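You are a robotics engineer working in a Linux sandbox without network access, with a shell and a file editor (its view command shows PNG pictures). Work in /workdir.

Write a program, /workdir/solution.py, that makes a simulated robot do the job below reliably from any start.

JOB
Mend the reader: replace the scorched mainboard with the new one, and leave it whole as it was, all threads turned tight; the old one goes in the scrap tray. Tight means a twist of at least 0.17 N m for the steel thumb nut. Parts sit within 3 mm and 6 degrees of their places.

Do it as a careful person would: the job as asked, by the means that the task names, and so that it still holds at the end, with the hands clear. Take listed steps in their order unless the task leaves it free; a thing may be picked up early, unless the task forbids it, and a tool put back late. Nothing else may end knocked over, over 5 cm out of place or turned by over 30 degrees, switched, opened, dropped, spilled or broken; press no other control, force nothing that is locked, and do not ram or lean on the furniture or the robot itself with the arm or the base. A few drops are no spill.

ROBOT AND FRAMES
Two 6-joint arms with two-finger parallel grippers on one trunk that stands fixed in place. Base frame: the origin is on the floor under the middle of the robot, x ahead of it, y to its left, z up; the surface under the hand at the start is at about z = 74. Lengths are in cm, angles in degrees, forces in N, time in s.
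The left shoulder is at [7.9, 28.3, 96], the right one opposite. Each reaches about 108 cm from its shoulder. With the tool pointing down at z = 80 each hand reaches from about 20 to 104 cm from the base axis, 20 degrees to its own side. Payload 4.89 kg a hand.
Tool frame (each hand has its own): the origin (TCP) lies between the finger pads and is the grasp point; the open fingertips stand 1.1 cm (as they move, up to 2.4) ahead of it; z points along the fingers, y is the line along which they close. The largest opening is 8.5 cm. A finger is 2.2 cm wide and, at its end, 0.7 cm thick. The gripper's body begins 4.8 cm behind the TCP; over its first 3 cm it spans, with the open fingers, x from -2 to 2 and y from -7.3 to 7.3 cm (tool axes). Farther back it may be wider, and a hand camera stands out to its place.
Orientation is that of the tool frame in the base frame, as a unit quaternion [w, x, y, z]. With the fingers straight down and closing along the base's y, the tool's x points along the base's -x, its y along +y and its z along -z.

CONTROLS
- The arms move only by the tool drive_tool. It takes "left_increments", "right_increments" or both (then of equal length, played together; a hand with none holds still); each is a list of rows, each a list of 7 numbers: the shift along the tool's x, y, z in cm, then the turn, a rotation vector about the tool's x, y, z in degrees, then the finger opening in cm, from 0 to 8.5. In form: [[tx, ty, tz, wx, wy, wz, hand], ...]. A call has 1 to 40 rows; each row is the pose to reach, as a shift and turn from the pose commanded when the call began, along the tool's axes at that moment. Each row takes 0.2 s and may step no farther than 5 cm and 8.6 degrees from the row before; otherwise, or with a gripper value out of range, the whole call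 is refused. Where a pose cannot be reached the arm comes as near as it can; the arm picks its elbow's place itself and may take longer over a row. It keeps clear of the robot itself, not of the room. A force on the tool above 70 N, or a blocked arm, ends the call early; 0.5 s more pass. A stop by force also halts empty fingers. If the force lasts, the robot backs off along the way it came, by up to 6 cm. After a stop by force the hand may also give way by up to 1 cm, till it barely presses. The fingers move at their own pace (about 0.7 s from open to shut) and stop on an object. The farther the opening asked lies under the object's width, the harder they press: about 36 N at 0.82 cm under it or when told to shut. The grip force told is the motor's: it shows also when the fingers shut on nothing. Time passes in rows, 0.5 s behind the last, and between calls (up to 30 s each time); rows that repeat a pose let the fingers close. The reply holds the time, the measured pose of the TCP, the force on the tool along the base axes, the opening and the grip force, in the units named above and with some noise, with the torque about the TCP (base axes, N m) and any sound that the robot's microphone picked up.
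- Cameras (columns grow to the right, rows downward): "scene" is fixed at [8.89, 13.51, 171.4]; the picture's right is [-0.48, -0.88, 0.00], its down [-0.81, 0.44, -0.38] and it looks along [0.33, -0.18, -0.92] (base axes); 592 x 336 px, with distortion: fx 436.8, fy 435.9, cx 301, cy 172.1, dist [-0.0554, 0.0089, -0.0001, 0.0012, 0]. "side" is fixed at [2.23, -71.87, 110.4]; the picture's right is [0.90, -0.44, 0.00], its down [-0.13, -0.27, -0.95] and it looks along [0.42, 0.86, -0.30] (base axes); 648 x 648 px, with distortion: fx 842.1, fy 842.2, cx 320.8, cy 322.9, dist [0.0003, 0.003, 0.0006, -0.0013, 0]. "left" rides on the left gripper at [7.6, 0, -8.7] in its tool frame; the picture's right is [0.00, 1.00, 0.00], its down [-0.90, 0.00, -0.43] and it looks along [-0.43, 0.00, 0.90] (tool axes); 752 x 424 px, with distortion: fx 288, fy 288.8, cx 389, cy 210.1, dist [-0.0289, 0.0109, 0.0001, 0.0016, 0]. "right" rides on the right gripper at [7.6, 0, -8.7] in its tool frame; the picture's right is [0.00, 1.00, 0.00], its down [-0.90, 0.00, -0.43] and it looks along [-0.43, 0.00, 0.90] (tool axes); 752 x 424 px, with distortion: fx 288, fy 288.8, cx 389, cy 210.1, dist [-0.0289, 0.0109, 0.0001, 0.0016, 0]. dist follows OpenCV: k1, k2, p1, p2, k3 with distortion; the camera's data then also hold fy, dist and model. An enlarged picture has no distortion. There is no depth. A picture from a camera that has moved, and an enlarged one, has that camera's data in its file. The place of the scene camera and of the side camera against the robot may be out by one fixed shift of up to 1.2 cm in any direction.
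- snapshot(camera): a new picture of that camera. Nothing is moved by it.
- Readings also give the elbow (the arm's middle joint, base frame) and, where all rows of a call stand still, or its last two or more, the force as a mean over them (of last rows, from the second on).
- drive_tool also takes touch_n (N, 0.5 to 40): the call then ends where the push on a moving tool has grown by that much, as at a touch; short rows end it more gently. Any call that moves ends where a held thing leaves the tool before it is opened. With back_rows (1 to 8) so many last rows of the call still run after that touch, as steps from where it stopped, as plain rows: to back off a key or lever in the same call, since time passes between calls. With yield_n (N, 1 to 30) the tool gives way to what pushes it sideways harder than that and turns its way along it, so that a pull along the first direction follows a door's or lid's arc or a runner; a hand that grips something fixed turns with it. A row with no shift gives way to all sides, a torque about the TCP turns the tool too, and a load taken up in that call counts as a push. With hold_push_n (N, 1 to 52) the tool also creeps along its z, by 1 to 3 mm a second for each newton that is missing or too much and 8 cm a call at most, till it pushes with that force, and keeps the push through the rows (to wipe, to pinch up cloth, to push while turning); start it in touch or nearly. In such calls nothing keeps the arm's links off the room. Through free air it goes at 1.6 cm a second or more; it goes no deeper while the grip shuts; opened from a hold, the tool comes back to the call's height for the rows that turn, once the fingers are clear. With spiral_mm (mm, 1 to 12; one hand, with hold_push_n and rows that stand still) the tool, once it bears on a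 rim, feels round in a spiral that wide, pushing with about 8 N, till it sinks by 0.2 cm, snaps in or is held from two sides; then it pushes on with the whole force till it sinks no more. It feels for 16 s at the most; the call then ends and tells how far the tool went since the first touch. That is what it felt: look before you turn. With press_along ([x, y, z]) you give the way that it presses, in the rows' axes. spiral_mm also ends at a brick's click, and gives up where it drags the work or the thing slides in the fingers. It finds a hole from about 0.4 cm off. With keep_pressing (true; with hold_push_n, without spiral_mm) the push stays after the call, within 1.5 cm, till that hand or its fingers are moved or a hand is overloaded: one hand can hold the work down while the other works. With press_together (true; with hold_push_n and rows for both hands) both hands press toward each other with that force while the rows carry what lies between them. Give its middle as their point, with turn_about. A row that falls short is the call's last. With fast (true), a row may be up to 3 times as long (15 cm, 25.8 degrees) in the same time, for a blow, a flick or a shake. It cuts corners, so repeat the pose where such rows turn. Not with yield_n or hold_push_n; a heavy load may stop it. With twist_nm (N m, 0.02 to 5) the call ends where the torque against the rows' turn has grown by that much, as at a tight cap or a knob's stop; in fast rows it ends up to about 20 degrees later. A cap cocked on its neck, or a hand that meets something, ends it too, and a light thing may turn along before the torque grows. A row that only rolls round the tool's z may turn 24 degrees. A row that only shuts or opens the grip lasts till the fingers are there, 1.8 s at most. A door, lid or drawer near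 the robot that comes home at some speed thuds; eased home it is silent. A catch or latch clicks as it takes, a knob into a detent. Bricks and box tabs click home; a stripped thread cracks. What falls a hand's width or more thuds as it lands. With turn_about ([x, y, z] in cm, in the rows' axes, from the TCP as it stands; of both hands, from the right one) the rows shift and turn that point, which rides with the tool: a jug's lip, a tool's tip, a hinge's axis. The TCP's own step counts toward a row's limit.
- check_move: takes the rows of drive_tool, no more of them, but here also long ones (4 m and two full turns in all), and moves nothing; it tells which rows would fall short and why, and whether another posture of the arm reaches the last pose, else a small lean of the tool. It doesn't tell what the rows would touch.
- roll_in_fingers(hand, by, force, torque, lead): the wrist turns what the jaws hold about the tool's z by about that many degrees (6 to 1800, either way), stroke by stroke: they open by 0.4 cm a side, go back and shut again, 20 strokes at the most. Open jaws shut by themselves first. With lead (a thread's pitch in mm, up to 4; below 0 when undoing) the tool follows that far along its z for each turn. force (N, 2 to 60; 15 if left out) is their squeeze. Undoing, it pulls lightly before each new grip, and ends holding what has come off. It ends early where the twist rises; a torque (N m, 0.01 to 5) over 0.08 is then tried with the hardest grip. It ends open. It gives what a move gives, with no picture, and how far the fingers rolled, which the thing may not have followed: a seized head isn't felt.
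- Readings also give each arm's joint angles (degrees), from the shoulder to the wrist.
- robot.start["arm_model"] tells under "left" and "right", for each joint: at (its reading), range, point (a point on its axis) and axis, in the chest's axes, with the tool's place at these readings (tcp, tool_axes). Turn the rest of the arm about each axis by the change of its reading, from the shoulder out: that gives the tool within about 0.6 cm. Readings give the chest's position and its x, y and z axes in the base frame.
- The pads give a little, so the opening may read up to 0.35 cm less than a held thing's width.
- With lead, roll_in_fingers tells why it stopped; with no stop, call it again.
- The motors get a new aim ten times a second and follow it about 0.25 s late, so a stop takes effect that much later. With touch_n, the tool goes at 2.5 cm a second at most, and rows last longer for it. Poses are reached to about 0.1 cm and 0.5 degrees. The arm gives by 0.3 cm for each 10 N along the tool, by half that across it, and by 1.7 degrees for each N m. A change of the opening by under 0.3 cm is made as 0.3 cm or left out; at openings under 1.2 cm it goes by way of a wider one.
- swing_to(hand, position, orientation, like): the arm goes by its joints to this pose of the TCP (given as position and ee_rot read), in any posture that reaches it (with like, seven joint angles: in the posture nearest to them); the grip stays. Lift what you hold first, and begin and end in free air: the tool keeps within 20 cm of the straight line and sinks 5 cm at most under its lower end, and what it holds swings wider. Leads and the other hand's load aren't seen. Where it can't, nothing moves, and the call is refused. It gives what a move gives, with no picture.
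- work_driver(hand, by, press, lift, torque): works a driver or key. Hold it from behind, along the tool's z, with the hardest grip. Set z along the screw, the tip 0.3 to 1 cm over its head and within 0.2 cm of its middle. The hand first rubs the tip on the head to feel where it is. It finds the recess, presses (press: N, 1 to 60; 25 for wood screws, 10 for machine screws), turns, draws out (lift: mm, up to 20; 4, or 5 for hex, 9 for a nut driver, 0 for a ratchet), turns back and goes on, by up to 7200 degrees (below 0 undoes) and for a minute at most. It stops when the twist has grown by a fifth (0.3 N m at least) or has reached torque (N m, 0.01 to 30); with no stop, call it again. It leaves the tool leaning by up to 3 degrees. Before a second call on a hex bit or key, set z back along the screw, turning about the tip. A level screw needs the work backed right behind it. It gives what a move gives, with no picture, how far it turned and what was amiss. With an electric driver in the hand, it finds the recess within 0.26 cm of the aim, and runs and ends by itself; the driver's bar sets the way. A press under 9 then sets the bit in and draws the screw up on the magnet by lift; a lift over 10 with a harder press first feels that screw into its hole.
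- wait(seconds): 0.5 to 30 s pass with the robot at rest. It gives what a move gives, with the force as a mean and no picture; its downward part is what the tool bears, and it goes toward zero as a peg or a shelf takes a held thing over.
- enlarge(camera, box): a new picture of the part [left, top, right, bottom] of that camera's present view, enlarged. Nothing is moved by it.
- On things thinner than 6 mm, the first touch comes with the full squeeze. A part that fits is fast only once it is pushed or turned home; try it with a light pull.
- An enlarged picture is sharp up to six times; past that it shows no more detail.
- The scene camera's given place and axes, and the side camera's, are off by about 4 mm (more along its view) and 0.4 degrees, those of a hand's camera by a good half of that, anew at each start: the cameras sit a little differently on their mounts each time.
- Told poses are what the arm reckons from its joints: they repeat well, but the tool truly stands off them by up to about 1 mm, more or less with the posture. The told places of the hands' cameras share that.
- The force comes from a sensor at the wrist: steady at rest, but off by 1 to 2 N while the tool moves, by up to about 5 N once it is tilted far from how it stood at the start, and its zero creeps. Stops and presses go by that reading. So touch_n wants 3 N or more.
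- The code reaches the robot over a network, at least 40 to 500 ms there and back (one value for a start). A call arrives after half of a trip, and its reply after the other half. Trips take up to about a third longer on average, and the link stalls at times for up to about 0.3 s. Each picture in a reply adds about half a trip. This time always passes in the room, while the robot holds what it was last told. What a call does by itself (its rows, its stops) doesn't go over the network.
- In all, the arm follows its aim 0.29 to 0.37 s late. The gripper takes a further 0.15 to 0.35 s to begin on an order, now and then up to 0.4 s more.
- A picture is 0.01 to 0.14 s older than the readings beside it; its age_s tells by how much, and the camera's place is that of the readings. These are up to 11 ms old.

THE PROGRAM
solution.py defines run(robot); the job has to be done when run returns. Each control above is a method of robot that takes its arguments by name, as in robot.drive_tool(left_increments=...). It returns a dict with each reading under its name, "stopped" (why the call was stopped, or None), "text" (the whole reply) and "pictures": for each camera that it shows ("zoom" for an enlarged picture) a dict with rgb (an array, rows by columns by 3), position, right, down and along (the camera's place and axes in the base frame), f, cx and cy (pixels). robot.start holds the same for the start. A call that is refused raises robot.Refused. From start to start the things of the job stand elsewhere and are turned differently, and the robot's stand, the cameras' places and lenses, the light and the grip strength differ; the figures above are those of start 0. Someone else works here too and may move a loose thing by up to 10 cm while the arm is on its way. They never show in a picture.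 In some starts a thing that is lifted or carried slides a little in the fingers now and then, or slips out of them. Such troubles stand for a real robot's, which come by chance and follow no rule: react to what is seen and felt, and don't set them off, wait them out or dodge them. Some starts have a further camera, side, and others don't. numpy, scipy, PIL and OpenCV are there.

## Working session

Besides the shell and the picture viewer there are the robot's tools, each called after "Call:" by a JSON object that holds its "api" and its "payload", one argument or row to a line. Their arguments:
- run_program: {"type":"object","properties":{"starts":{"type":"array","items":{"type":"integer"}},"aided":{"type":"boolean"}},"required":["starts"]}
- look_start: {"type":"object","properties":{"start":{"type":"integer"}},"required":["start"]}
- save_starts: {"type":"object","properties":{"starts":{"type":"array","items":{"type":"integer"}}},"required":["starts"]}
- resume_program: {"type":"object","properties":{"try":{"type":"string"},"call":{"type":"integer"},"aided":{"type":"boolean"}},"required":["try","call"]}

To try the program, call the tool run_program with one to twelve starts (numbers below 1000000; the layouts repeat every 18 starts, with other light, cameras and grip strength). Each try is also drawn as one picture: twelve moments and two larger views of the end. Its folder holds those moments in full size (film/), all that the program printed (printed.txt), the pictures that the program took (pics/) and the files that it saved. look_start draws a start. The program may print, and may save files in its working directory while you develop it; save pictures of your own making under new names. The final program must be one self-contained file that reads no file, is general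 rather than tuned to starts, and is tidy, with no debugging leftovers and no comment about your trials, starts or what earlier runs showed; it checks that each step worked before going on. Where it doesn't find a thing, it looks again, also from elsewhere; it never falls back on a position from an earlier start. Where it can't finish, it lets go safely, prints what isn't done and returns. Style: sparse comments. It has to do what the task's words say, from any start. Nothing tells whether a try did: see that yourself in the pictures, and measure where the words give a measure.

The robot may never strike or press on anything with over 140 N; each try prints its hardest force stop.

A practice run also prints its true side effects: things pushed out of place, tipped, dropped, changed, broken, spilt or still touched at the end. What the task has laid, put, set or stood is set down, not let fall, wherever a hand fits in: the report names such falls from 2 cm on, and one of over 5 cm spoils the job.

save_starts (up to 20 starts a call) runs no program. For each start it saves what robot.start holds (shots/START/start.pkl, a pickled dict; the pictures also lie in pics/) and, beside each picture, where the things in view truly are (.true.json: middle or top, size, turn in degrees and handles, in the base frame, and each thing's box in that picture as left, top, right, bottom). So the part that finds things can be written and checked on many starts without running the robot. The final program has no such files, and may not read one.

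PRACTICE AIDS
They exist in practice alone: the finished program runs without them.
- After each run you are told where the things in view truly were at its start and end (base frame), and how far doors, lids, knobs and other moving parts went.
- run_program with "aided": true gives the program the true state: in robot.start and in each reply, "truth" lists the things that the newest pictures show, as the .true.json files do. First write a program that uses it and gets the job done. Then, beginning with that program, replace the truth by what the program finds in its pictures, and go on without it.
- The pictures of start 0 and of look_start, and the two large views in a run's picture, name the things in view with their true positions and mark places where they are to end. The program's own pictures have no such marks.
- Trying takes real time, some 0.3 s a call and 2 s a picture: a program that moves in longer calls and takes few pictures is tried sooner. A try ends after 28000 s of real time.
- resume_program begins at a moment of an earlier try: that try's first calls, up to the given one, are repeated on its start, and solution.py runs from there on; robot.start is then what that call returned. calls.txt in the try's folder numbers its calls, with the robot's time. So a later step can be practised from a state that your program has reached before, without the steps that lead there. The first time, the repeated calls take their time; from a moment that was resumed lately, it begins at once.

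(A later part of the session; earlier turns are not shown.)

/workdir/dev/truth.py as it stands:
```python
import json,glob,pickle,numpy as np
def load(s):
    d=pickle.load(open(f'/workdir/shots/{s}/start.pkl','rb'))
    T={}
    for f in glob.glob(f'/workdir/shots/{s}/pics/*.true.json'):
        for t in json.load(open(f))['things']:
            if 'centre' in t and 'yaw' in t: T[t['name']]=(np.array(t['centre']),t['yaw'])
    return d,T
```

```bash
cd /workdir/dev && sed -n 1,430p p4_job.py
```

```text
# ---------------------------------------------------------------- the job

NUT_SEAT, THREAD_TOP, PITCH = 4.0, 4.6, 0.1
TRAY_FLOOR, REST_HEIGHT = 0.4, 1.4
STROKE = 160.0
TIGHT = 0.25
ATTEMPTS = 7


class Grip:
    """tip and lowest: heights of the fingertips' middle and lower corner over the part's underside;
    across: the tool's yaw to the part's; spare and bite: the opening beyond and under its width."""

    def __init__(self, width, tip, lowest, across=0, shifts=(0.0,), spare=1.2, bite=0.85,
                 yaws=(0, 180), leans=(0, 8, -8, 16, -16, 24, -24)):
        self.width, self.open, self.shut = width, width + spare, width - bite
        self.play = (0.15, 2, 1, 12, 0.7, 1.5) if across else (2, 0.15, 1, 0.7, 12, 1.5)
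        self.holds = []
        for yaw in yaws:
            for lean in leans:
                for shift in shifts:
                    rot = pointing_down(across + yaw, lean)
                    point = np.array([shift, 0, max(tip, lowest + 1.1 * abs(rot[2, 0]))])
                    cost = abs(lean) / 8 + max(0, -lean) / 16 + 0.3 * abs(shift - shifts[0])
                    self.holds.append((inverse(frame(point - fingertip(width) * rot[:, 2], rot=rot)), cost))


COVER_GRIP = Grip(4.8, 2.3, 2.2, across=90, spare=1.5)
BAR_GRIP = Grip(2.6, 0.15, 0.1, shifts=(0.0, 2.2, -2.2, 4.2, -4.2))
BOARD_GRIP = Grip(5.6, -0.3, -0.8, shifts=(0.6,), bite=0.45)
NUT_GRIP = Grip(2.38, 0.35, 0.35, spare=1.1, yaws=range(0, 360, 45), leans=(0,))
NUT_TCP = 0.35 + fingertip(2.38)


class Thing:
    """seat: where it goes in the housing; mount: where it sits there now, if it does."""

    def __init__(self, name, shape, grip=None, side='left', seat=None, mount=None):
        self.name, self.shape, self.grip, self.side = name, shape, grip, side
        self.seat, self.mount = seat, mount
        self.pose, self.spot, self.holder = None, None, None
        self.failed_holds = []


class Job:
    def __init__(self, robot):
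        self.robot = robot
        self.arms = [Arm(robot, 'left'), Arm(robot, 'right')]
        self.housing = Thing('housing', HOUSING)
        self.tray = Thing('scrap tray', TRAY)
        self.cover = Thing('cover', COVER, COVER_GRIP, seat=frame(UP * 2.0), mount=frame(UP * 2.0))
        self.bar = Thing('clamp bar', BAR, BAR_GRIP, seat=frame(UP * 2.7), mount=frame(UP * 2.7))
        self.old = Thing('scorched board', BOARD, BOARD_GRIP, 'right', mount=frame(UP * 1.6))
        self.new = Thing('new board', BOARD, BOARD_GRIP, 'right', seat=frame(UP * 1.6))
        self.nuts = [Thing(f'{name} thumb nut', NUT, NUT_GRIP, seat=frame((x, 0, THREAD_TOP)), mount=frame((x, 0, NUT_SEAT)))
                     for name, x in zip(('first', 'second'), STUDS)]
        self.things = [self.housing, self.tray, self.cover, self.bar, self.old, self.new, *self.nuts]
        self.leaflet = None
        self.cells = plane_grid((68, 12), (44, 48), 1.0, TABLE)
        self.free = np.zeros(self.cells.shape[:2], bool)

    # ------------------------------------------------------------ finding things

    def overview(self, picture=None):
        if picture is None:
            picture = self.robot.snapshot(camera='scene')['pictures']['scene']
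        return View(picture, white_balance(picture['rgb']))

    def screened(self, view):
        view.screens.append((self.leaflet @ SHEET, [((-SHEET_HALF - 1, -1, -1), (SHEET_HALF + 1, SHEET_HIGH + 1, 0.1))]))
        return view

    def place_leaflet(self, views):
        self.leaflet = find_leaflet(views)
        for arm in self.arms:
            arm.leaflet = self.leaflet

    def note_free_table(self, view):
        classes = view.classes_at(self.cells)
        self.free = np.where(classes['seen'] > 0, classes['mat'] > 0.5, self.free)

    def survey(self):
        scenes = [self.overview(self.robot.start['pictures']['scene'])]
        self.place_leaflet(scenes)
        for arm in self.arms:
            arm.rest()
        scenes.append(self.overview())
        hands = [arm.look() for arm in self.arms]
        self.place_leaflet(scenes + hands)
        for view in scenes[1:] + hands:
            self.note_free_table(view)
        for view in scenes:
            self.screened(view)
        for thing, height in ((self.cover, 2.0), (self.tray, 0.0), (self.new, REST_HEIGHT)):
            places = [place for view in scenes for place in search(view, thing.shape, (68, 0), (44, 42), TABLE + height, 1)]
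            thing.pose = max(places, key=lambda place: place[1])[0]
        self.place_reader(self.cover.pose)

    def place_reader(self, pose):
        self.housing.pose = levelled(pose, TABLE)
        for thing in self.things:
            if thing.mount is not None:
                thing.pose = self.housing.pose @ thing.mount

    def measure(self, arm, thing, guess):
        """The thing's pose from an enlarged picture, or None if it is not about where it was guessed."""
        view = arm.look(apply(guess, thing.shape.corners * [1.1, 1.1, 1]))
        small = thing.shape is NUT
        for reach in (0.3, 0.9, 1.5):
            level, level_share = refine([view], thing.shape, levelled(guess, guess[2, 3]), LEVEL, reach)
            loose, loose_share = refine([view], thing.shape, level if tilt(guess) < 2 else guess, LOOSE,
                                        0.3 if level_share > 0.5 else reach)
            if max(level_share, loose_share) > 0.6:
                break
        else:
            return None
        if thing.shape is BOARD and is_scorched(view, loose) != (thing is self.old):
            return None
        same = abs(loose[2, 3] - level[2, 3]) < 0.2 and tilt(loose) < (6 if small else 1.5)
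        if level_share > 0.6 and (same or level_share > loose_share):
            return level
        return levelled(loose, loose[2, 3]) if tilt(loose) < (6 if small else 1.0) else loose

    def wider_views(self, arm, thing):
        home = arm.pose
        yield arm.look(), 14
        yield self.overview(), 30
        for way in ((-10, 0), (0, 12), (0, -12), (10, 0)):
            pose = arm.pulled_in(shifted(home, (*way, 0 if arm.load else 9)))
            if arm.room(pose) > 2:
                arm.travel(pose)
                yield arm.look(), 26
        arm.rest()
        yield self.overview(), 44

    def guesses(self, arm, thing):
        last = thing.pose
        yield last
        heights = {TABLE} if thing.grip is None else {TABLE, TABLE + 2.0, TABLE + 4.0}
        twins = [other.pose for other in self.things if other.shape is thing.shape and other is not thing]
        tried = []
        for view, radius in self.wider_views(arm, thing):
            self.screened(view)
            places = [place for z in heights for place in search(view, thing.shape, last[:3, 3], radius, z)]
            places = [(pose, score - apart(pose, last) / 200) for pose, score in places if score > 0.35
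                      and all(apart(pose, twin) > 2 for twin in twins)]
            for pose, _ in sorted(places, key=lambda place: -place[1])[:2]:
                turns = np.round(wrap(heading(last) - heading(pose)) / thing.shape.period)
                pose = pose @ frame(yaw=turns * thing.shape.period)
                if sum(apart(pose, earlier) < 2 for earlier in tried) < 2:
                    tried.append(pose)
                    yield pose

    def find(self, arm, thing, rot):
        """Look at the thing where it was last seen, and failing that farther and farther around."""
        last = thing.pose
        for guess in self.guesses(arm, thing):
            turned = turn(UP * (heading(guess) - heading(last))) @ rot
            if not self.go_and_see(arm, thing.shape, guess, turned):
                continue
            pose = self.measure(arm, thing, guess)
            if pose is not None:
                thing.pose = pose
                return
        raise Trouble(f'the {thing.name} was not found')

    def go_and_see(self, arm, shape, pose, rot):
        for back, yaw in product((0, 3, 7), (0, 25, -25, 90, -90, 180)):
            viewpoint = arm.viewpoint(shape, pose, turn(UP * yaw) @ rot)
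            viewpoint = arm.pulled_in(shifted(viewpoint, -back * self.leaflet[:3, 1]))
            if arm.room(viewpoint) > 1.5 and abs(arm.wrist_angle(viewpoint)) < WRIST_RANGE:
                arm.travel(viewpoint)
                return True
        return False

    def calibrate(self, arm, thing):
        views = []
        for wrist, aside, higher in ((90, 0, 0), (0, 4, 0), (0, -4, 7), (-90, 0, 0)):
            rot = arm.with_wrist_at(frame(thing.pose[:3, 3], rot=DOWN), wrist)[:3, :3]
            if self.go_and_see(arm, thing.shape, shifted(thing.pose, rot[:, 1] * aside + UP * higher), rot):
                views.append(arm.look(apply(thing.pose, thing.shape.corners * [1.1, 1.1, 1])))
        height = 0.0 if thing.seat is None else thing.seat[2, 3]
        mount, pose, share = fit_mount(views, thing.shape, levelled(thing.pose, TABLE + height))
        if len(views) < 3 or share < 0.55:
            raise Trouble(f'the {arm.side} camera could not be checked against the {thing.name}')
        arm.mount, arm.calibrated, thing.pose = mount, True, pose

    def find_reader(self, arm, rot):
        outside = self.housing if self.cover.mount is None else self.cover
        self.find(arm, outside, rot)
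        if not arm.calibrated:
            self.calibrate(arm, outside)
        pose = outside.pose
        if outside is self.cover and abs(pose[2, 3] - TABLE - self.cover.seat[2, 3]) > 1.5:
            self.cover.mount = None
            return
        self.place_reader(pose)
        outside.pose = pose

    def orient_boards(self, arm):
        """The yellow key in the housing tells which way round the boards go."""
        view = arm.look(apply(self.housing.pose, HOUSING.corners))
        key = plane_grid((-2.8, 1.7), (0.6, 0.3), 0.15, 2.6)
        yaw = max((0, 180), key=lambda a: view.classes_at(apply(self.housing.pose @ frame(yaw=a), key))['yellow'].mean())
        self.new.seat = self.old.mount = frame(UP * self.new.seat[2, 3], yaw)
        self.place_reader(self.housing.pose)

    def locate(self, arm, part, rot):
        if not arm.calibrated or part.mount is not None:
            self.find_reader(arm, rot)
        if part.mount is not None:
            if part is self.cover:
                return
            if part is self.old:
                self.orient_boards(arm)
            pose = self.measure(arm, part, part.pose)
            if pose is not None:
                part.pose = pose
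                return
        self.find(arm, part, rot)
        if part.mount is not None and apart(part.pose, self.housing.pose @ part.mount) > 1.0:
            part.mount = None

    def gauge(self, arm):
        """Measure how the load lies in the fingers."""
        part = arm.load
        view = arm.look(apply(arm.pose @ arm.hold, part.shape.corners * [1.15, 1.15, 1]), at_load=True)
        for reach in (0.3, 0.9, 1.5):
            pose, share = refine([view], part.shape, view.tool @ arm.hold, part.grip.play, reach)
            if share > 0.6:
                arm.hold = inverse(view.tool) @ pose
                return
        raise Trouble(f'the {part.name} could not be made out in the fingers')

    # ------------------------------------------------------------ choosing grips and places

    def in_tray(self, pose):
        return TRAY.distance(self.tray.pose, pose[:3, 3]) == 0

    def over_floor(self, tool, part, pose):
        """The tool pose, raised if the fingertips would stand in the table or the tray."""
        lowest = apply(tool, [(x, 0, fingertip(part.grip.width)) for x in (-1.1, 1.1)])[:, 2].min()
        return raised(tool, max(0.0, TABLE + TRAY_FLOOR * self.in_tray(pose) + 0.08 - lowest))

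    def neighbours(self, part):
        return [other for other in self.things if other is not part and not other.holder and other.mount is None]

    def crowding(self, part, tool):
        """How far the open fingers would be in the way of things beside the part."""
        tips = apply(tool, [(x, side * (part.grip.open / 2 + y), 2.0)
                            for x in (-1.1, 0, 1.1) for y in (0, 0.75, 1.5) for side in (-1, 1)])
        return sum(np.maximum(0.5 - other.shape.distance(other.pose, tips), 0).mean() * 6
                   for other in self.neighbours(part)
                   if other.shape.distance(other.pose, part.pose[:3, 3]) > 0
                   and other.pose[2, 3] + other.shape.size[2] > tips[:, 2].min())

    def strain(self, arm, pose, hold):
        """What speaks against holding a part in this pose and lifting it from there."""
        tool = pose @ inverse(hold)
        high = raised(tool, CARRY + 0.5 - pose[2, 3])
        return (10 * max(0, arm.stretch(high) - REACH + 0.1) + 2 * max(0, 3 - min(arm.room(tool), arm.room(high)))
                + max(0, abs(arm.wrist_angle(tool)) - WRIST_RANGE + 10))

    def best_goal(self, arm, part, hold, goals, start):
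        """The least awkward of the goals for this hold, and its cost."""
        if part.shape is NUT:
            wrist = np.clip(arm.wrist_angle(start), -100, 100)
            goals = [arm.with_wrist_at(goal @ inverse(hold), angle) @ hold for goal in goals for angle in (wrist, 0)]
        costs = [self.strain(arm, goal, hold) + abs(arm.wrist_angle(goal @ inverse(hold)) - arm.wrist_angle(start)) / 200
                 for goal in goals]
        return goals[int(np.argmin(costs))], min(costs)

    def choose(self, part, goals, arms):
        best = None
        for arm in arms:
            for index, (hold, cost) in enumerate(part.grip.holds):
                tool = self.over_floor(part.pose @ inverse(hold), part, part.pose)
                cost += 2.5 * (arm.side != part.side) + 4 * part.failed_holds.count(index)
                cost += self.strain(arm, part.pose, hold) + abs(arm.wrist_angle(tool) - arm.wrist_angle(arm.pose)) / 300
                if best is None or cost < best[0]:
                    cost += 10 * self.crowding(part, tool)
                    cost += self.best_goal(arm, part, hold, goals, tool)[1] if goals else 0
                if best is None or cost < best[0]:
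                    best = cost, arm, index, tool
        return best[1:]

    def elbow_room(self, part):
        """For each cell of the table, the room round the part if it lay there, turned as it is now."""
        edge = cv2.distanceTransform(np.pad(self.free, 1).astype(np.uint8), cv2.DIST_L2, 5)[1:-1, 1:-1]
        room = np.where(edge < 3, 0, edge + 5)
        for other in self.neighbours(part):
            room = np.minimum(room, other.shape.distance(other.pose, self.cells))
        for other in self.things:
            if other is not part and other.spot is not None:
                room = np.minimum(room, other.shape.distance(other.spot, self.cells))
        around = plane_grid((0, 0), int(part.shape.radius) + 1, 1.0, 0)
        footprint = part.shape.distance(frame(yaw=heading(part.pose)), around) < 0.5
        return cv2.erode(room.astype(np.float32), footprint.astype(np.uint8))

    def reserve_spot(self, part):
        arm = part.holder or self.choose(part, [], self.arms)[0]
        hold = arm.hold if part.holder else part.grip.holds[0][0]
        room = self.elbow_room(part)
        way = self.cells - self.housing.pose[:3, 3]
        merit = np.minimum(room, 9) - 0.1 * np.linalg.norm(way, axis=-1) - 2.5 * (way[..., 1] * arm.sign < 0)
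        behind = apply(inverse(self.leaflet), self.cells)[..., 1] > 4
        merit[(room < 2) | behind | (self.cells[..., 0] < 30) | (self.cells[..., 1] < -28)] = -np.inf
        for index in np.argsort(-merit, axis=None)[:np.isfinite(merit).sum()]:
            spot = frame(self.cells.reshape(-1, 3)[index], heading(part.pose))
            tools = [raised(spot, 2) @ frame(yaw=yaw) @ inverse(hold) for yaw in (0, 180)]
            if 30 < arm.stretch(tools[0]) < REACH - 4 and min(arm.room(tool) for tool in tools) > 5:
                part.spot = spot
                return
        raise Trouble(f'there is no free place for the {part.name}')

    def parking_pose(self, arm):
        part = arm.load
        part.pose = arm.pose @ arm.hold
        for _ in range(2):
            if part.spot is None:
                self.reserve_spot(part)
            goals = [part.spot @ frame(yaw=yaw) for yaw in (0, 25, -25)]
            goal, cost = self.best_goal(arm, part, arm.hold, goals[:1], arm.pose)
            if cost > 1:
                goal, cost = self.best_goal(arm, part, arm.hold, goals, arm.pose)
            if cost < 3:
                break
            part.spot = None
        return goal

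    # ------------------------------------------------------------ taking and laying down

    def look_at(self, part, goals):
        arm, _, tool = self.choose(part, goals(), self.arms)
        for other in self.arms:
            if other is not arm:
                other.rest()
        arm.opening = arm.free_opening = part.grip.open
        self.locate(arm, part, tool[:3, :3])
        return arm

    def reach_round(self, arm, part, goals):
        """Bring the open fingers down round the part, with a last look just above it."""
        _, index, tool = self.choose(part, goals(), [arm])
        hold = part.grip.holds[index][0]
        if arm.stretch(tool) > REACH + 0.3:
            raise Trouble(f'the {part.name} is out of reach')
        height = part.shape.size[2] + 3.2 - (tool[2, 3] - part.pose[2, 3])
        arm.travel(raised(tool, height))
        blocked = arm.pose[2, 3] > tool[2, 3] + height + 0.3 and arm.feel(raised(tool, height), 0.45, 5)
        if not blocked:
            pose = self.measure(arm, part, part.pose)
            if pose is None or apart(pose, part.pose) > 1.0:
                raise Trouble(f'the {part.name} is no longer where it was')
            if part.shape is NUT:
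                pose = frame(pose[:3, 3], heading(part.pose))
            part.pose = pose
            tool = self.over_floor(pose @ inverse(hold), part, pose)
            arm.align(raised(tool, height))
            blocked = arm.feel(tool, 0.25, 5) and arm.pose[2, 3] > tool[2, 3] + 0.2
        if blocked:
            part.failed_holds.append(index)
            raise Trouble(f'the fingers met something on the way to the {part.name}')

    def pick(self, arm, part, goals):
        self.reach_round(arm, part, goals)
        if part.shape is NUT and part.mount is not None:
            self.unscrew(arm, part)
        else:
            arm.set_fingers(part.grip.shut)
            if not arm.grips(part):
                raise Trouble(f'the fingers did not get hold of the {part.name}')
        if part.shape is NUT:
            part.pose = frame(part.pose[:3, 3], tool_yaw(arm.pose))
        mount, part.mount, part.holder = part.mount, None, arm
        arm.load, arm.hold = part, inverse(arm.pose) @ part.pose
        try:
            if arm.feel(arm.lifted(arm.pose), 0.4, 7):
                arm.let_go()
                raise Trouble(f'the {part.name} did not come away')
        finally:
            if not part.holder and mount is not None:
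                part.mount, part.pose = mount, self.housing.pose @ mount

    def release(self, arm, opening):
        arm.let_go()
        arm.set_fingers(opening)
        arm.travel(arm.pose)

    def set_down(self, arm, goal):
        part = arm.load
        tool = self.over_floor(goal @ inverse(arm.hold), part, goal)
        arm.travel(tool)
        if arm.feel(raised(tool, 0.7), 0.35, 5) or not arm.feel(raised(tool, -0.9), 0.12, 4):
            self.free &= part.shape.distance(goal, self.cells) > 0
            part.spot = None
            raise Trouble(f'the {part.name} did not meet a level place')
        self.release(arm, part.grip.open)
        part.pose = goal

    def park(self, part):
        def put(arm):
            goal = self.parking_pose(arm)
            self.go_and_see(arm, part.shape, goal, (goal @ inverse(arm.hold))[:3, :3])
            self.gauge(arm)
            self.note_free_table(arm.look())
            if not self.free[part.shape.distance(goal, self.cells) < 1.0].all():
                part.spot = None
                raise Trouble(f'the place for the {part.name} is not free')
            self.set_down(arm, goal)
            return True

        def done():
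            room = min(other.shape.distance(other.pose, apply(part.pose, part.shape.corners)).min()
                       for other in self.neighbours(part))
            return part.mount is None and part.pose[2, 3] < TABLE + 0.3 and room > 4

        self.transfer(part, list, put, done)
        part.spot = None

    def scrap(self, part):
        def goals():
            return [levelled(self.tray.pose, TABLE + TRAY_FLOOR) @ frame(yaw=yaw) for yaw in (90, -90)]

        def put(arm):
            goal, _ = self.best_goal(arm, part, arm.hold, goals(), arm.pose)
            self.find(arm, self.tray, (goal @ inverse(arm.hold))[:3, :3])
            self.gauge(arm)
```

```bash
cd /workdir/dev && sed -n 431,1000p p4_job.py; cat dbg.py build.py
```

```text
            self.set_down(arm, self.best_goal(arm, part, arm.hold, goals(), arm.pose)[0])

        def done():
            inside = abs(apply(inverse(self.tray.pose) @ part.pose, BOARD.corners)) < (7.6, 5.4, 1.5)
            return part.mount is None and inside.all()

        self.transfer(part, goals, put, done)

    def fit(self, part):
        def goals():
            return [self.housing.pose @ part.seat]

        def tool_at_seat(arm):
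            return self.best_goal(arm, part, arm.hold, goals(), arm.pose)[0] @ inverse(arm.hold)

        def put(arm):
            self.find_reader(arm, tool_at_seat(arm)[:3, :3])
            self.gauge(arm)
            self.insert(arm, tool_at_seat(arm))

        def done():
            off = inverse(goals()[0]) @ part.pose
            if part.shape is NUT:
                return apart(off, np.eye(4)) < 0.3 and abs(off[2, 3]) < 0.3 and tilt(off) < 8
            return (apart(off, np.eye(4)) < 0.25 and abs(off[2, 3]) < 0.2
                    and tilt(off) < 1.6 and abs(heading(off)) < 4)

        self.transfer(part, goals, put, done)

    def insert(self, arm, tool):
        part = arm.load
        if arm.stretch(arm.lifted(tool)) > REACH + 0.3:
            raise Trouble(f'the reader is out of reach with the {part.name}')
        arm.travel(tool)
        arm.align(arm.lifted(tool))
        arm.feel(raised(tool, -0.3), 0.15, 5)
        for radius in (0.08, 0.16, 0.26):
            if arm.pose[2, 3] < tool[2, 3] + 0.15:
                break
            self.wiggle(arm, radius)
        if arm.pose[2, 3] > tool[2, 3] + 0.3:
            raise Trouble(f'the {part.name} did not go down into its place')
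        self.release(arm, part.grip.open)
        part.mount, part.pose = part.seat, self.housing.pose @ part.seat

    def wiggle(self, arm, radius):
        level = levelled(frame(arm.pose[:3, 3]), arm.pose[2, 3])
        angles = np.linspace(0, 4 * np.pi, 25)[1:]
        size = np.minimum(np.sin(angles / 4) * 2, 1)
        poses = [shifted(level, radius * s * np.array([np.cos(a), np.sin(a), 0]))
                 @ frame(yaw=5 * radius * s * np.sin(1.5 * a)) @ frame(rot=arm.pose[:3, :3]) for a, s in zip(angles, size)]
        arm.follow(poses, **arm.press_options(8))

    def withdraw(self):
        for arm in self.arms:
            if not arm.load and arm.opening < arm.free_opening:
                arm.set_fingers(arm.free_opening)
            arm.travel(arm.pose)

    def lay_aside(self, arm):
        part = arm.load
        self.set_down(arm, self.parking_pose(arm))
        part.spot = None

    def persist(self, step):
        """Repeat a step till it tells that it is done."""
        troubles = 0
        for _ in range(2 * ATTEMPTS):
            try:
                if troubles:
                    self.withdraw()
                if step(troubles):
                    return
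            except Trouble as trouble:
                troubles += 1
                if troubles == ATTEMPTS:
                    raise
                print(f'Trying again: {trouble}.')
        raise Trouble('the part did not stay where it was put')

    def transfer(self, part, goals, put, done):
        def step(troubles):
            if part.holder and troubles % 3 == 2:
                self.lay_aside(part.holder)
            if not part.holder:
                arm = self.look_at(part, goals)
                if done():
                    return True
                self.pick(arm, part, goals)
            return put(part.holder)

        self.persist(step)

    # ------------------------------------------------------------ the thumb nuts

    def regrip(self, arm, nut, wrist, height):
        """Open, roll to this wrist angle and shut again on the nut, which stands at this height."""
        angle = arm.wrist_angle(arm.pose) - wrist
        sink = arm.pose[2, 3] - (TABLE + height + NUT_TCP)
        count = int(abs(angle) / 23.5) + 1
        shares = [0] + [k / count for k in range(1, count + 1)] + [1, 1]
        rows = [[0, 0, sink * share, 0, 0, angle * share, NUT_GRIP.open] for share in shares]
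        rows[-1][6] = arm.opening = NUT_GRIP.shut
        arm.drive(rows)
        if not arm.grips(nut):
            raise Trouble(f'the fingers did not get hold of the {nut.name}')

    def unscrew(self, arm, nut):
        height = float(np.clip(nut.pose[2, 3] - TABLE, NUT_SEAT, THREAD_TOP))
        for stroke in range(11):
            self.regrip(arm, nut, -STROKE, height)
            if stroke == 0 and height < NUT_SEAT + 0.25:
                arm.roll(-20, 2.5, **arm.press_options(12))
                self.regrip(arm, nut, -STROKE, height)
            lead = PITCH * 2 * STROKE / 360
            arm.roll(-2 * STROKE, 23.5, -lead)
            height = min(height + lead, THREAD_TOP)
            nut.mount = frame((*nut.seat[:2, 3], height))
            if height > THREAD_TOP - 0.1 and not arm.feel(raised(arm.pose, 0.5), 0.1, 3):
                nut.pose = frame(arm.pose[:3, 3] - UP * NUT_TCP)
                return
        raise Trouble(f'the {nut.name} did not come off')

    def turn_tight(self, arm, nut, height):
        self.regrip(arm, nut, 60, height)
        return arm.roll(30, 1.0, twist_nm=TIGHT, **arm.press_options(12))

    def screw_down(self, arm, nut):
        height = float(np.clip(nut.pose[2, 3] - TABLE, NUT_SEAT, THREAD_TOP))
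        for _ in range(11):
            self.regrip(arm, nut, STROKE, height)
            before = arm.pose[2, 3]
            met = arm.roll(2 * STROKE, 23.5 if height > NUT_SEAT + 0.2 else 9.0, twist_nm=0.1, **arm.press_options(4))
            height = float(np.clip(height + arm.pose[2, 3] - before, NUT_SEAT, THREAD_TOP))
            nut.mount = frame((*nut.seat[:2, 3], height))
            if met and self.turn_tight(arm, nut, height):
                return
        raise Trouble(f'the {nut.name} did not become tight')

    def fasten(self, nut):
        def goals():
            return [nut.pose]

        def step(troubles):
            if nut.mount is None:
                self.fit(nut)
            arm = self.look_at(nut, goals)
            if nut.mount is None:
                return False
            self.reach_round(arm, nut, goals)
            self.screw_down(arm, nut)
            self.withdraw()
            nut.mount = frame((*nut.seat[:2, 3], NUT_SEAT))
            self.look_at(nut, goals)
            if abs(nut.pose[2, 3] - TABLE - NUT_SEAT) > 0.25:
                self.park(nut)
                raise Trouble(f'the {nut.name} stuck before it was down')
            return True

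        self.persist(step)

    # ------------------------------------------------------------ the whole

    def prepare(self):
        def step(troubles):
            self.survey()
            for part in (self.cover, self.bar, *self.nuts):
                self.reserve_spot(part)
            return True

        self.persist(step)

    def steps(self):
        taken_off = (*self.nuts, self.cover, self.bar)
        return ([('find the parts', self.prepare)]
                + [(f'take off the {part.name}', partial(self.park, part)) for part in taken_off]
                + [('put the scorched board in the scrap tray', partial(self.scrap, self.old))]
                + [(f'fit the {part.name}', partial(self.fit, part)) for part in (self.new, self.bar, self.cover)]
                + [(f'screw the {nut.name} tight', partial(self.fasten, nut)) for nut in self.nuts])

    def stand_clear(self):
        for arm in self.arms:
            for _ in range(3):
                try:
                    self.withdraw()
                    if arm.load:
                        self.lay_aside(arm)
                    arm.rest()
                    break
                except Trouble as trouble:
                    print(f'While clearing the {arm.side} hand: {trouble}.')


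def run(robot):
    job = Job(robot)
    steps = job.steps()
    try:
        while steps:
            steps[0][1]()
            steps.pop(0)
        print('The reader is mended: new board in, both nuts tight, the old board in the scrap tray.')
    except Trouble as trouble:
        print(f'Stopped, as {trouble}. Not done: ' + '; '.join(name for name, _ in steps) + '.')
    job.stand_clear()


# ================================================================ DEBUG (not in the final build)
import pickle as _pk, time as _time, os as _os
_N = {'calls': 0, 'clock': 0.0, 'pic': 0}
_LOG = open('log.txt', 'w')
def _log(*a):
    print('[%4d %6.1f]' % (_N['calls'], _N['clock']), *a, file=_LOG, flush=True)
def _ps(p):
    return 'None' if p is None else '(%.2f %.2f %.2f y%.1f t%.1f)' % (*p[:3, 3], heading(p), tilt(p))
class _Robot:
    def __init__(s, r): s.r, s.start, s.Refused = r, r.start, r.Refused
    def __getattr__(s, n):
        f = getattr(s.r, n)
        def g(**k):
            out = f(**k); _N['calls'] += 1; _N['clock'] = out.get('clock', _N['clock']); _N['last'] = out
            return out
        return g
_drive = Arm.drive
def _d(self, rows, **o):
    try:
        return _drive(self, rows, **o)
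    finally:
        r = _N.get('last', {})
        extra = [l for l in r.get('text', '').split('\n') if not l.startswith(('left', 'right', 'chest', 'clock', 'stop'))]
        _log('   ', self.side[0], len(rows), {k: v for k, v in o.items() if k != 'press_along'} or '', self.pose[:3, 3].round(2), 'w%.0f t%.1f' % (self.wrist_angle(self.pose), tilt(self.pose)), 'gap', self.gap, self.squeeze,
             'F', r.get(self.side + '_force'), 'T', r.get(self.side + '_torque'), (r.get('stopped') or '')[:90], extra or '')
Arm.drive = _d
_refine = refine
def refine(views, shape, guess, freedom=LEVEL, reach=0.9):
    pose, share = _refine(views, shape, guess, freedom, reach)
    _log('      refine', 'level' if freedom is LEVEL else 'loose' if freedom is LOOSE else 'held', reach, _ps(pose), '%.2f' % share)
    _N['fit'] = (views[0], shape, pose)
    return pose, share
def _draw(tag, view, shape, pose):
    im = np.clip(view.rgb, 0, 255).astype('u1').copy()
    m = trace(view, shape, pose, 0.08)
    if len(m):
        for p, e, w, s in zip(view.project(apply(pose, m[:, :3])), misfit(view, m, pose), m[:, 8], m[:, 7]):
            cv2.circle(im, (int(p[0] * 16), int(p[1] * 16)), 20, (0, 255, 0) if abs(e) < max(0.045, 1 / s) and w > 0.4 else (255, 0, 0), -1, cv2.LINE_AA, 4)
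    cv2.imwrite('v%04d_%s.jpg' % (_N['calls'], tag), im[..., ::-1])
_look = Arm.look
def _l(self, points=None, at_load=False):
    v = _look(self, points, at_load)
    _N['view'] = v
    return v
Arm.look = _l
def _keep(tag, view, guess, mount):
    d = dict(view.__dict__); d['rgb'] = cv2.imencode('.jpg', np.clip(view.rgb, 0, 255).astype('u1'), [1, 97])[1]
    _pk.dump((d, guess), open('k%04d_%s.pkl' % (_N['calls'], tag), 'wb'))
def _wrapm(name, before=None, after=None):
    f = getattr(Job, name)
    def g(self, *a, **k):
        _log(name, *[getattr(x, 'name', getattr(x, 'side', '')) for x in a])
        if before: before(self, *a)
        try:
            out = f(self, *a, **k)
        except Trouble as t:
            _log('TROUBLE in', name, t)
            if name == 'gauge': _draw('gaugefail', *_N['fit'])
            raise
        if after: after(self, out, *a)
        return out
    setattr(Job, name, g)
def _am(self, out, arm, thing, guess):
    _log('   ->', thing.name, _ps(out), 'from', _ps(guess))
    tag = thing.name.split()[-1]
    _draw(tag + ('' if out is not None else '_none'), _N['view'], thing.shape, out if out is not None else _N['fit'][2]); _keep(tag, _N['view'], guess, arm.mount)
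_wrapm('measure', after=_am)
def _bg(self, arm): _N['hold'] = arm.hold
def _ag(self, out, arm):
    d = inverse(_N['hold']) @ arm.hold
    _log('   -> hold change', d[:3, 3].round(2), rotvec(d[:3, :3]).round(1)); _draw('held', *_N['fit']); _keep('held' + arm.load.name.split()[-1], _N['view'], _N['view'].tool @ _N['hold'], arm.mount)
_wrapm('gauge', _bg, _ag)
_wrapm('calibrate', after=lambda s, o, arm, t: _log('   -> mount', arm.mount.round(3), _ps(t.pose)))
_wrapm('survey', after=lambda s, o: _log('   ->', 'leaflet', _ps(s.leaflet), *[(t.name, _ps(t.pose)) for t in (s.cover, s.tray, s.new)]))
def _ar(s, o, p):
    _log('   ->', _ps(p.spot)); cv2.imwrite('free.png', cv2.resize(s.free[::-1, ::-1].astype('u1') * 255, None, fx=4, fy=4, interpolation=0))
_wrapm('reserve_spot', after=_ar)
_wrapm('choose', after=lambda s, o, *a: _log('   ->', o[0].side, o[1], o[2][:3, 3].round(2), 'w%.0f t%.0f' % (o[0].wrist_angle(o[2]), tilt(o[2])), 'stretch %.1f room %.1f' % (o[0].stretch(o[2]), o[0].room(o[2]))))
_wrapm('insert', before=lambda s, arm, tool: _log('   -> tool', tool[:3, 3].round(2)))
for _n in ('find', 'reach_round', 'pick', 'set_down', 'wiggle', 'unscrew', 'screw_down', 'turn_tight', 'lay_aside', 'withdraw', 'orient_boards', 'park', 'scrap', 'fit', 'fasten'):
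    _wrapm(_n)
_search = search
def search(view, shape, centre, radius, z, count=3):
    out = _search(view, shape, centre, radius, z, count)
    _log('      search', radius, z, *['%s %.2f' % (_ps(p), s) for p, s in out])
    return out
def _state(job):
    return dict(things=[{k: v for k, v in t.__dict__.items() if k in ('pose', 'spot', 'seat', 'mount')} for t in job.things],
                arms=[{k: v for k, v in a.__dict__.items() if k in ('mount', 'calibrated', 'gain', 'opening', 'free_opening')} for a in job.arms],
                leaflet=job.leaflet, free=job.free, pictures=job.robot.start['pictures'])
_steps = Job.steps
def _s(self):
    out = []
    for i, (name, f) in enumerate(_steps(self)):
        def g(i=i, name=name, f=f):
            if i:
                self.arms[0].read(self.robot.wait(seconds=0.5))
                _pk.dump(_state(self), open('state%d.pkl' % i, 'wb'))
            _log('=====', i, name); print('step', i, name, 'call', _N['calls'], 'clock', _N['clock'])
            f()
        out.append((name, g))
    if RESUME:
        st = _pk.load(open(RESUME[0] + '/state%d.pkl' % RESUME[1], 'rb'))
        for t, d in zip(self.things, st['things']): t.__dict__.update(d)
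        for a, d in zip(self.arms, st['arms']): a.__dict__.update(d); a.leaflet = st['leaflet']
        self.leaflet, self.free = st['leaflet'], st['free']
        out = out[RESUME[1]:]
    return out[:STOP]
Job.steps = _s
_run = run
def run(robot):
    r = _Robot(robot)
    if RESUME:
        r.start = dict(robot.start); r.start['pictures'] = _pk.load(open(RESUME[0] + '/state%d.pkl' % RESUME[1], 'rb'))['pictures']
    _run(r)
    print('calls', _N['calls'], 'clock', _N['clock'], 'cpu %.0f' % _time.process_time())
import sys
parts=''.join(open('/workdir/dev/%s.py'%n).read() for n in ('p0_head','p1_vision','p2_parts','p3_arm','p4_job'))
a=sys.argv[1:]
if a and a[0]=='final': open('/workdir/solution.py','w').write(parts)
else:
    o=dict(x.split('=') for x in a)
    res=(('/workdir/runs/'+o['run'],int(o['step'])) if 'run' in o else None)
    open('/workdir/solution.py','w').write(parts+'\nRESUME=%r\nSTOP=%s\n'%(res,o.get('stop','None'))+open('/workdir/dev/dbg.py').read())
```

```bash
cd /workdir/runs/014_start1 && ls | head -50 && cat log.txt | cut -c1-230
```

```text
calls.txt
film
film.png
free.png
k0008_cover.pkl
k0017_nut.pkl
k0019_nut.pkl
k0043_heldnut.pkl
log.txt
pics
printed.txt
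solution.py
state1.pkl
v0008_cover.jpg
v0017_nut.jpg
v0019_nut.jpg
v0043_held.jpg
[   0    0.0] ===== 0 find the parts
[   0    0.0] survey
[   1    3.6]     l 10  [ 41.94  46.04 101.97] w-28 t0.3 gap 8.52 0.0 F [0.4, -0.4, -0.1] T [0.05, 0.06, 0.0]  
[   2    6.3]     r 9  [ 42.04 -26.97 101.97] w-3 t0.1 gap 8.52 0.0 F [0.0, 0.3, 0.1] T [-0.03, -0.01, 0.0]  
[   5    6.3]       search (44, 42) 76.0 (63.15 10.65 76.00 y72.0 t0.0) 0.72
[   5    6.3]       search (44, 42) 76.0 (63.15 10.65 76.00 y72.0 t0.0) 0.72
[   5    6.3]       search (44, 42) 74.0 (50.55 -18.60 74.00 y90.0 t0.0) 0.99
[   5    6.3]       search (44, 42) 74.0 (50.55 -18.60 74.00 y90.0 t0.0) 0.99
[   5    6.3]       search (44, 42) 75.4 (74.10 -17.70 75.40 y-84.0 t0.0) 0.72
[   5    6.3]       search (44, 42) 75.4 (74.10 -17.70 75.40 y-84.0 t0.0) 0.69
[   5    6.3]    -> leaflet (80.80 4.80 74.00 y-87.0 t0.0) ('cover', '(63.15 10.65 76.00 y72.0 t0.0)') ('scrap tray', '(50.55 -18.60 74.00 y90.0 t0.0)') ('new board', '(74.10 -17.70 75.40 y-84.0 t0.0)')
[   5    6.3] reserve_spot cover
[   5    6.3] choose cover  
[   5    6.3]    -> left 7 [63.15 10.65 80.44] w-1 t0 stretch 54.5 room 15.4
[   5    6.3]    -> (49.00 32.00 74.00 y72.0 t0.0)
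[   5    6.3] reserve_spot clamp bar
[   5    6.3] choose clamp bar  
[   5    6.3]    -> left 35 [63.15 10.65 79.25] w-91 t0 stretch 54.3 room 12.5
[   5    6.3]    -> (67.00 35.00 74.00 y72.0 t0.0)
[   5    6.3] reserve_spot first thumb nut
[   5    6.3] choose first thumb nut  
[   5    6.3]    -> left 5 [61.26  4.85 80.77] w-41 t0 stretch 56.0 room 15.3
[   5    6.3]    -> (47.00 12.00 74.00 y72.0 t0.0)
[   5    6.3] reserve_spot second thumb nut
[   5    6.3] choose second thumb nut  
[   5    6.3]    -> left 6 [65.04 16.45 80.77] w-7 t0 stretch 53.7 room 13.6
[   5    6.3]    -> (80.00 35.00 74.00 y72.0 t0.0)
[   6   15.2] ===== 1 take off the first thumb nut
[   6   15.2] park first thumb nut
[   6   15.2] choose first thumb nut  
[   6   15.2]    -> left 5 [61.26  4.85 80.77] w-41 t0 stretch 56.0 room 15.3
[   6   15.2] find left cover 
[   7   20.0]     l 19  [63.4  10.27 85.93] w-46 t0.3 gap 3.52 0.0 F [-0.2, 0.0, 0.0] T [-0.02, -0.02, -0.01]  
[   7   20.0] measure left cover 
[   8   20.0]       refine level 0.3 (63.39 9.67 76.00 y70.6 t0.0) 1.00
[   8   20.0]       refine loose 0.3 (63.39 9.65 75.94 y70.6 t0.3) 1.00
[   8   20.0]    -> cover (63.39 9.67 76.00 y70.6 t0.0) from (63.15 10.65 76.00 y72.0 t0.0)
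[   8   20.0] calibrate left cover
[   9   27.3]     l 29  [64.01 11.58 85.98] w88 t0.4 gap 3.52 0.1 F [0.3, -0.5, -0.1] T [0.07, 0.05, -0.01]  
[  11   32.7]     l 20  [68.35 12.27 86.05] w-3 t0.2 gap 3.52 0.1 F [-0.3, -1.0, -0.1] T [0.14, -0.03, -0.01]  
[  13   35.2]     l 6  [65.93  4.68 92.93] w3 t0.4 gap 3.52 0.0 F [0.2, -0.2, 0.3] T [0.03, 0.05, -0.01]  
[  15   40.6]     l 20  [62.83  7.71 86.  ] w-89 t0.4 gap 3.52 0.1 F [0.4, -0.4, 0.2] T [0.04, 0.07, 0.01]  
[  16   40.6]    -> mount [-0.005 -0.002 -0.092 -0.079  0.185 -0.031] (63.44 9.68 76.00 y70.7 t0.0)
[  16   40.6] measure left first thumb nut 
[  17   40.6]       refine level 0.3 (61.40 3.87 78.00 y70.6 t0.0) 0.89
[  17   40.6]       refine loose 0.3 (61.44 3.99 78.18 y70.6 t0.2) 0.89
[  17   40.6]    -> first thumb nut (61.40 3.87 78.00 y70.6 t0.0) from (61.42 3.92 78.00 y70.7 t0.0)
[  17   40.6] pick left first thumb nut 
[  17   40.6] reach_round left first thumb nut 
[  17   40.6] choose first thumb nut  
[  17   40.6]    -> left 4 [61.4   3.87 80.77] w-86 t0 stretch 56.6 room 15.1
[  18   43.5]     l 4  [61.37  3.8  82.7 ] w-86 t0.3 gap 3.52 0.0 F [0.1, 0.0, 0.0] T [-0.01, 0.04, -0.01]  
[  18   43.5] measure left first thumb nut 
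[  19   43.5]       refine level 0.3 (61.41 3.90 78.00 y70.7 t0.0) 0.83
[  19   43.5]       refine loose 0.3 (61.44 4.01 78.17 y70.8 t0.9) 0.83
[  19   43.5]    -> first thumb nut (61.41 3.90 78.00 y70.7 t0.0) from (61.40 3.87 78.00 y70.6 t0.0)
[  20   45.4]     l 2  [61.38  3.96 82.73] w-87 t0.2 gap 3.52 0.1 F [0.0, -0.2, 0.3] T [0.02, 0.0, -0.01]  
[  21   46.8]     l 2  [61.44  3.87 82.7 ] w-86 t0.2 gap 3.52 0.0 F [-0.1, -0.1, -0.1] T [0.0, -0.01, 0.0]  
[  22   49.5]     l 9 {'touch_n': 5} [61.46  3.91 80.78] w-86 t0.1 gap 3.52 0.0 F [0.3, 0.1, 0.4] T [-0.02, 0.06, -0.01]  
[  22   49.5] unscrew left first thumb nut
[  23   53.4]     l 7  [61.41  3.94 80.8 ] w-160 t0.0 gap 2.33 41.2 F [-0.5, -0.5, 0.2] T [0.23, -0.07, -0.03]  
[  24   55.9]     l 8 {'hold_push_n': 12} [61.42  3.91 80.79] w-140 t0.1 gap 2.33 41.7 F [-3.3, 1.4, 13.3] T [0.1, 0.12, -0.03]  
[  25   60.0]     l 4  [61.43  3.92 80.36] w-160 t0.0 gap 2.35 41.3 F [-0.9, -0.1, 4.8] T [0.08, 0.07, -0.04]  
[  26   63.9]     l 14  [61.42  3.96 80.5 ] w160 t0.1 gap 2.35 41.1 F [-1.6, 3.8, 5.0] T [0.05, 0.07, -0.03]  
[  27   70.3]     l 17  [61.41  3.9  80.67] w-160 t0.1 gap 2.35 41.4 F [0.1, -0.2, 0.0] T [0.02, 0.03, -0.02]  
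[  28   74.0]     l 14  [61.38  3.94 80.76] w160 t0.2 gap 2.35 41.0 F [-2.3, 1.8, 0.5] T [0.03, 0.0, -0.02]  
[  29   80.5]     l 17  [61.42  3.9  80.96] w-160 t0.3 gap 2.33 41.0 F [-0.1, -0.1, -0.1] T [0.04, 0.0, -0.02]  
[  30   84.5]     l 14  [61.43  3.93 81.05] w160 t0.2 gap 2.33 41.2 F [-0.4, -0.4, -0.3] T [0.04, -0.01, -0.03]  
[  31   90.8]     l 17  [61.44  3.93 81.  ] w-160 t0.4 gap 2.4 41.0 F [-0.3, -0.5, -0.6] T [0.08, 0.01, -0.01]  
[  32   94.7]     l 14  [61.45  3.91 81.09] w160 t0.4 gap 2.4 40.8 F [0.3, -0.4, -0.1] T [0.04, 0.05, -0.04]  
[  33  100.9]     l 17  [61.48  3.9  81.12] w-160 t0.3 gap 2.35 41.3 F [-0.4, -0.5, 0.0] T [0.07, -0.03, -0.03]  
[  34  104.7]     l 14  [61.46  3.88 81.2 ] w160 t0.0 gap 2.35 41.2 F [0.1, 0.1, 0.6] T [0.0, -0.03, -0.02]  
[  35  111.1]     l 17  [61.44  3.91 81.21] w-160 t0.3 gap 2.33 40.6 F [-0.3, -0.3, 0.6] T [0.04, -0.04, -0.03]  
[  36  114.9]     l 14  [61.42  3.91 81.3 ] w160 t0.2 gap 2.33 40.5 F [0.2, -0.2, -0.2] T [0.0, 0.04, -0.06]  
[  37  116.3]     l 6 {'touch_n': 3} [61.42  3.91 81.3 ] w160 t0.2 gap 2.33 41.5 F [-0.9, 0.0, 0.2] T [0.01, -0.04, -0.04] stopped in row 3 (left hand): the force on the tool changed by as much as was asked; the c 
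[  38  122.6]     l 17  [61.44  3.91 81.32] w-160 t0.4 gap 2.4 41.2 F [-0.2, 0.0, 0.1] T [0.02, -0.01, -0.02]  
[  39  126.3]     l 14  [61.42  3.91 81.38] w160 t0.3 gap 2.4 41.6 F [-0.7, -0.6, 0.5] T [0.07, -0.08, 0.0]  
[  40  128.5]     l 6 {'touch_n': 3} [61.41  3.9  81.9 ] w160 t0.3 gap 2.4 40.8 F [-0.4, -0.2, -0.5] T [0.03, -0.05, -0.01]  
[  41  130.2]     l 4 {'touch_n': 7} [61.41  3.89 83.06] w160 t0.3 gap 2.4 41.4 F [-0.3, -0.2, -0.3] T [0.05, -0.04, -0.01]  
[  42  134.3]     l 16  [47.88 16.15 83.05] w95 t0.4 gap 2.4 41.3 F [0.0, -0.4, -0.2] T [0.05, -0.01, 0.0]  
[  42  134.3] gauge left
[  43  134.3]       refine held 0.3 (47.83 16.42 80.01 y78.9 t3.7) 0.80
[  43  134.3]    -> hold change [ 0.3   0.03 -0.29] [ 0.  -3.8  0. ]
[  44  134.3] set_down left 
[  45  137.3]     l 6  [46.99 11.9  83.34] w98 t3.6 gap 2.4 40.6 F [-0.4, -0.1, -0.3] T [0.03, -0.04, -0.01]  
[  46  141.7]     l 17 {'touch_n': 5} [47.   11.85 77.78] w98 t3.8 gap 2.4 41.2 F [-0.1, 0.1, 0.2] T [-0.03, -0.02, 0.01]  
[  47  144.7]     l 15 {'touch_n': 4} [46.97 11.9  76.82] w98 t3.8 gap 2.4 41.9 F [-0.1, -0.4, 1.1] T [0.05, -0.01, 0.01] stopped in row 11 (left hand): the force on the tool changed by as much as was asked; the  
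[  48  146.2]     l 1  [46.96 11.9  76.82] w98 t3.8 gap 3.48 0.0 F [-0.2, -0.3, 0.3] T [0.03, -0.03, 0.01]  
[  49  148.2]     l 5  [46.95 11.91 82.83] w98 t3.8 gap 3.48 0.0 F [-0.3, -0.2, -0.1] T [0.02, -0.03, -0.02]  
[  49  148.2] withdraw
[  50  149.4]     l 1  [46.95 11.91 82.81] w98 t3.7 gap 3.48 0.1 F [0.1, -0.2, 0.4] T [0.02, 0.02, -0.02]  
[  51  150.5]     r 1  [ 42.03 -26.96 101.97] w-3 t0.1 gap 8.52 0.1 F [0.1, 0.6, 0.4] T [-0.08, 0.01, 0.01]  
[  52  155.1]     l 18  [ 41.96  46.   101.96] w-28 t0.3 gap 3.48 0.0 F [-0.3, -0.3, -0.2] T [0.04, -0.04, 0.0]  
[  52  155.1] withdraw
[  53  156.2]     l 1  [ 41.96  45.99 101.96] w-28 t0.4 gap 3.48 0.0 F [-0.3, -0.2, 0.3] T [0.03, -0.05, 0.0]  
[  54  157.4]     r 1  [ 42.04 -26.96 101.97] w-3 t0.1 gap 8.52 0.0 F [0.1, 0.8, 0.4] T [-0.1, 0.0, 0.01]  
```

```bash
cd /workdir/dev && cat ed.py mock.py | head -150; cat /workdir/mont.py; ls /workdir/runs; cat /workdir/runs/014_start1/printed.txt | head -30
```

```text
class F:
    def __init__(s,n): s.n='/workdir/dev/'+n+'.py'; s.s=open(s.n).read()
    def rep(s,a,b):
        assert s.s.count(a)==1,(s.s.count(a),a)
        s.s=s.s.replace(a,b); open(s.n,'w').write(s.s); return s
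    def between(s,a,b,new):
        i=s.s.index(a); j=s.s.index(b,i); s.s=s.s[:i]+new+s.s[j:]; open(s.n,'w').write(s.s); return s
import sys,time
from truth import load
exec(''.join(open('/workdir/dev/%s.py'%n).read() for n in ('p0_head','p1_vision','p2_parts','p3_arm','p4_job')))
class Mock:
    class Refused(Exception): pass
    def __init__(s,start):
        s.start=start; s.r=dict(start); s.clock=0; s.job=None; s.minroom=99; s.maxstretch=0; s.maxw=0
    def snapshot(s,camera): return {'pictures':{camera:s.start['pictures'][camera]}}
    def drive_tool(s,left_increments=None,right_increments=None,**o):
        side='left' if left_increments else 'right'; rows=left_increments or right_increments
        arm=s.job.arms[side=='right']; assert 0<len(rows)<=40
        prev=np.zeros(6); w=arm.wrist_angle(arm.pose)
        for r in rows:
            r=np.array(r[:6]); d=r-prev; pure=np.allclose(d[[0,1,3,4]],0)
            assert np.linalg.norm(d[:3])<=5 and np.linalg.norm(d[3:])<=(24 if pure else 8.6),(d,len(rows))
            prev=r; p=nudged(arm.pose,r)
            s.minroom=min(s.minroom,arm.room(p)); s.maxstretch=max(s.maxstretch,arm.stretch(p))
            w+=wrap(arm.wrist_angle(p)-w); s.maxw=max(s.maxw,abs(w))
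        s.clock+=0.2*len(rows)+0.8
        q=Rotation.from_matrix(p[:3,:3]).as_quat()
        s.r[side+'_position']=p[:3,3]; s.r[side+'_ee_rot']=[q[3],*q[:3]]; s.r[side+'_finger_gap']=rows[-1][6]; s.r['stopped']=None
        return s.r
Arm.grips=lambda s,p:True
_f=Arm.feel
def feel(s,goal,step,force):
    up={0.12:0.9,0.15:0.3}.get(step,0); _f(s,raised(goal,up),step,force); return up>0
Arm.feel=feel
_r=Arm.roll
def roll(s,*a,**o): _r(s,*a,**o); return 'twist_nm' in o
Arm.roll=roll
Job.measure=lambda s,arm,t,g:g
Job.gauge=lambda s,arm:None
Job.orient_boards=lambda s,arm:None
fit_mount=lambda v,sh,g:(np.zeros(6),g,1)
_l=Arm.look
def look(s,points=None,at_load=False):
    v=_l(s); 
    if s.robot.clock>15: v.screens=[(np.eye(4),[((-999,)*3,(999,)*3)])]; v.sees=lambda p:np.zeros(p.shape[:-1],bool)
    return v
Arm.look=look
_rr=Job.reach_round
def rr(s,arm,part,goals):
    _rr(s,arm,part,goals); s.note.append('%s:%s%d'%(part.name.split()[-1][:3],arm.side[0],tilt(arm.pose)+.5))
Job.reach_round=rr
ims=[]
for st in map(int,sys.argv[1:]):
    d,T=load(st); m=Mock(d); job=m.job=Job(m); job.note=[]; t=time.time()
    steps=job.steps(); steps[0][1](); spots=[(p.name.split()[-1],p.spot) for p in job.things if p.spot is not None]
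    job.new.pose=levelled(frame(T['mainboard'][0],T['mainboard'][1]-90),75.4); job.tray.pose=levelled(frame(*T['scrap tray']),74); job.place_reader(frame(*T['yellow cover']))
    v=job.overview(); im=np.clip(v.rgb,0,255).astype('u1').copy()
    for p in job.things:
        if p.spot is not None: cv2.polylines(im,[v.project(apply(p.spot,p.shape.corners[::2])).astype('i')],True,(255,0,0),2)
    ims.append(cv2.resize(im,(390,222),interpolation=cv2.INTER_AREA))
    m.clock=16
    try:
        for n,f in steps[1:]: f()
        job.stand_clear()
    except Trouble as e: print('FAIL',n,e)
    print(st,'clock %.0f room %.1f stretch %.1f w %.0f cpu %.0f'%(m.clock,m.minroom,m.maxstretch,m.maxw,time.time()-t),*job.note)
while len(ims)%4: ims.append(ims[0]*0)
cv2.imwrite('/workdir/m.png',np.vstack([np.hstack(ims[i:i+4]) for i in range(0,len(ims),4)])[...,::-1])
import sys,glob
from PIL import Image
def mont(fs,out='m.png',cols=2,scale=1.0):
    ims=[Image.open(f).convert('RGB') for f in fs]
    ims=[i.resize((int(i.width*scale),int(i.height*scale)),Image.LANCZOS) for i in ims]
    rows=[ims[i:i+cols] for i in range(0,len(ims),cols)]
    W=max(sum(i.width for i in r) for r in rows); H=sum(max(i.height for i in r) for r in rows)
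    M=Image.new('RGB',(W,H)); y=0
    for r in rows:
        x=0
        for i in r: M.paste(i,(x,y)); x+=i.width
        y+=max(i.height for i in r)
    M.save(out)
if __name__=='__main__':
    mont(sys.argv[3:],cols=int(sys.argv[1]),scale=float(sys.argv[2]))
002_start0
003_start0
004_start0
005_start0
006_start0
007_start0
008_start0
009_start0
010_start0
011_start0
014_start1
step 0 find the parts call 0 clock 0.0
step 1 take off the first thumb nut call 6 clock 15.2
The reader is mended: new board in, both nuts tight, the old board in the scrap tray.
calls 54 clock 157.4 cpu 9
```

```bash
cd /workdir/runs/014_start1 && python /workdir/mont.py 2 0.75 v0008_cover.jpg v0017_nut.jpg v0019_nut.jpg v0043_held.jpg && mv m.png /workdir/m.png
```

```text
(no output)
```

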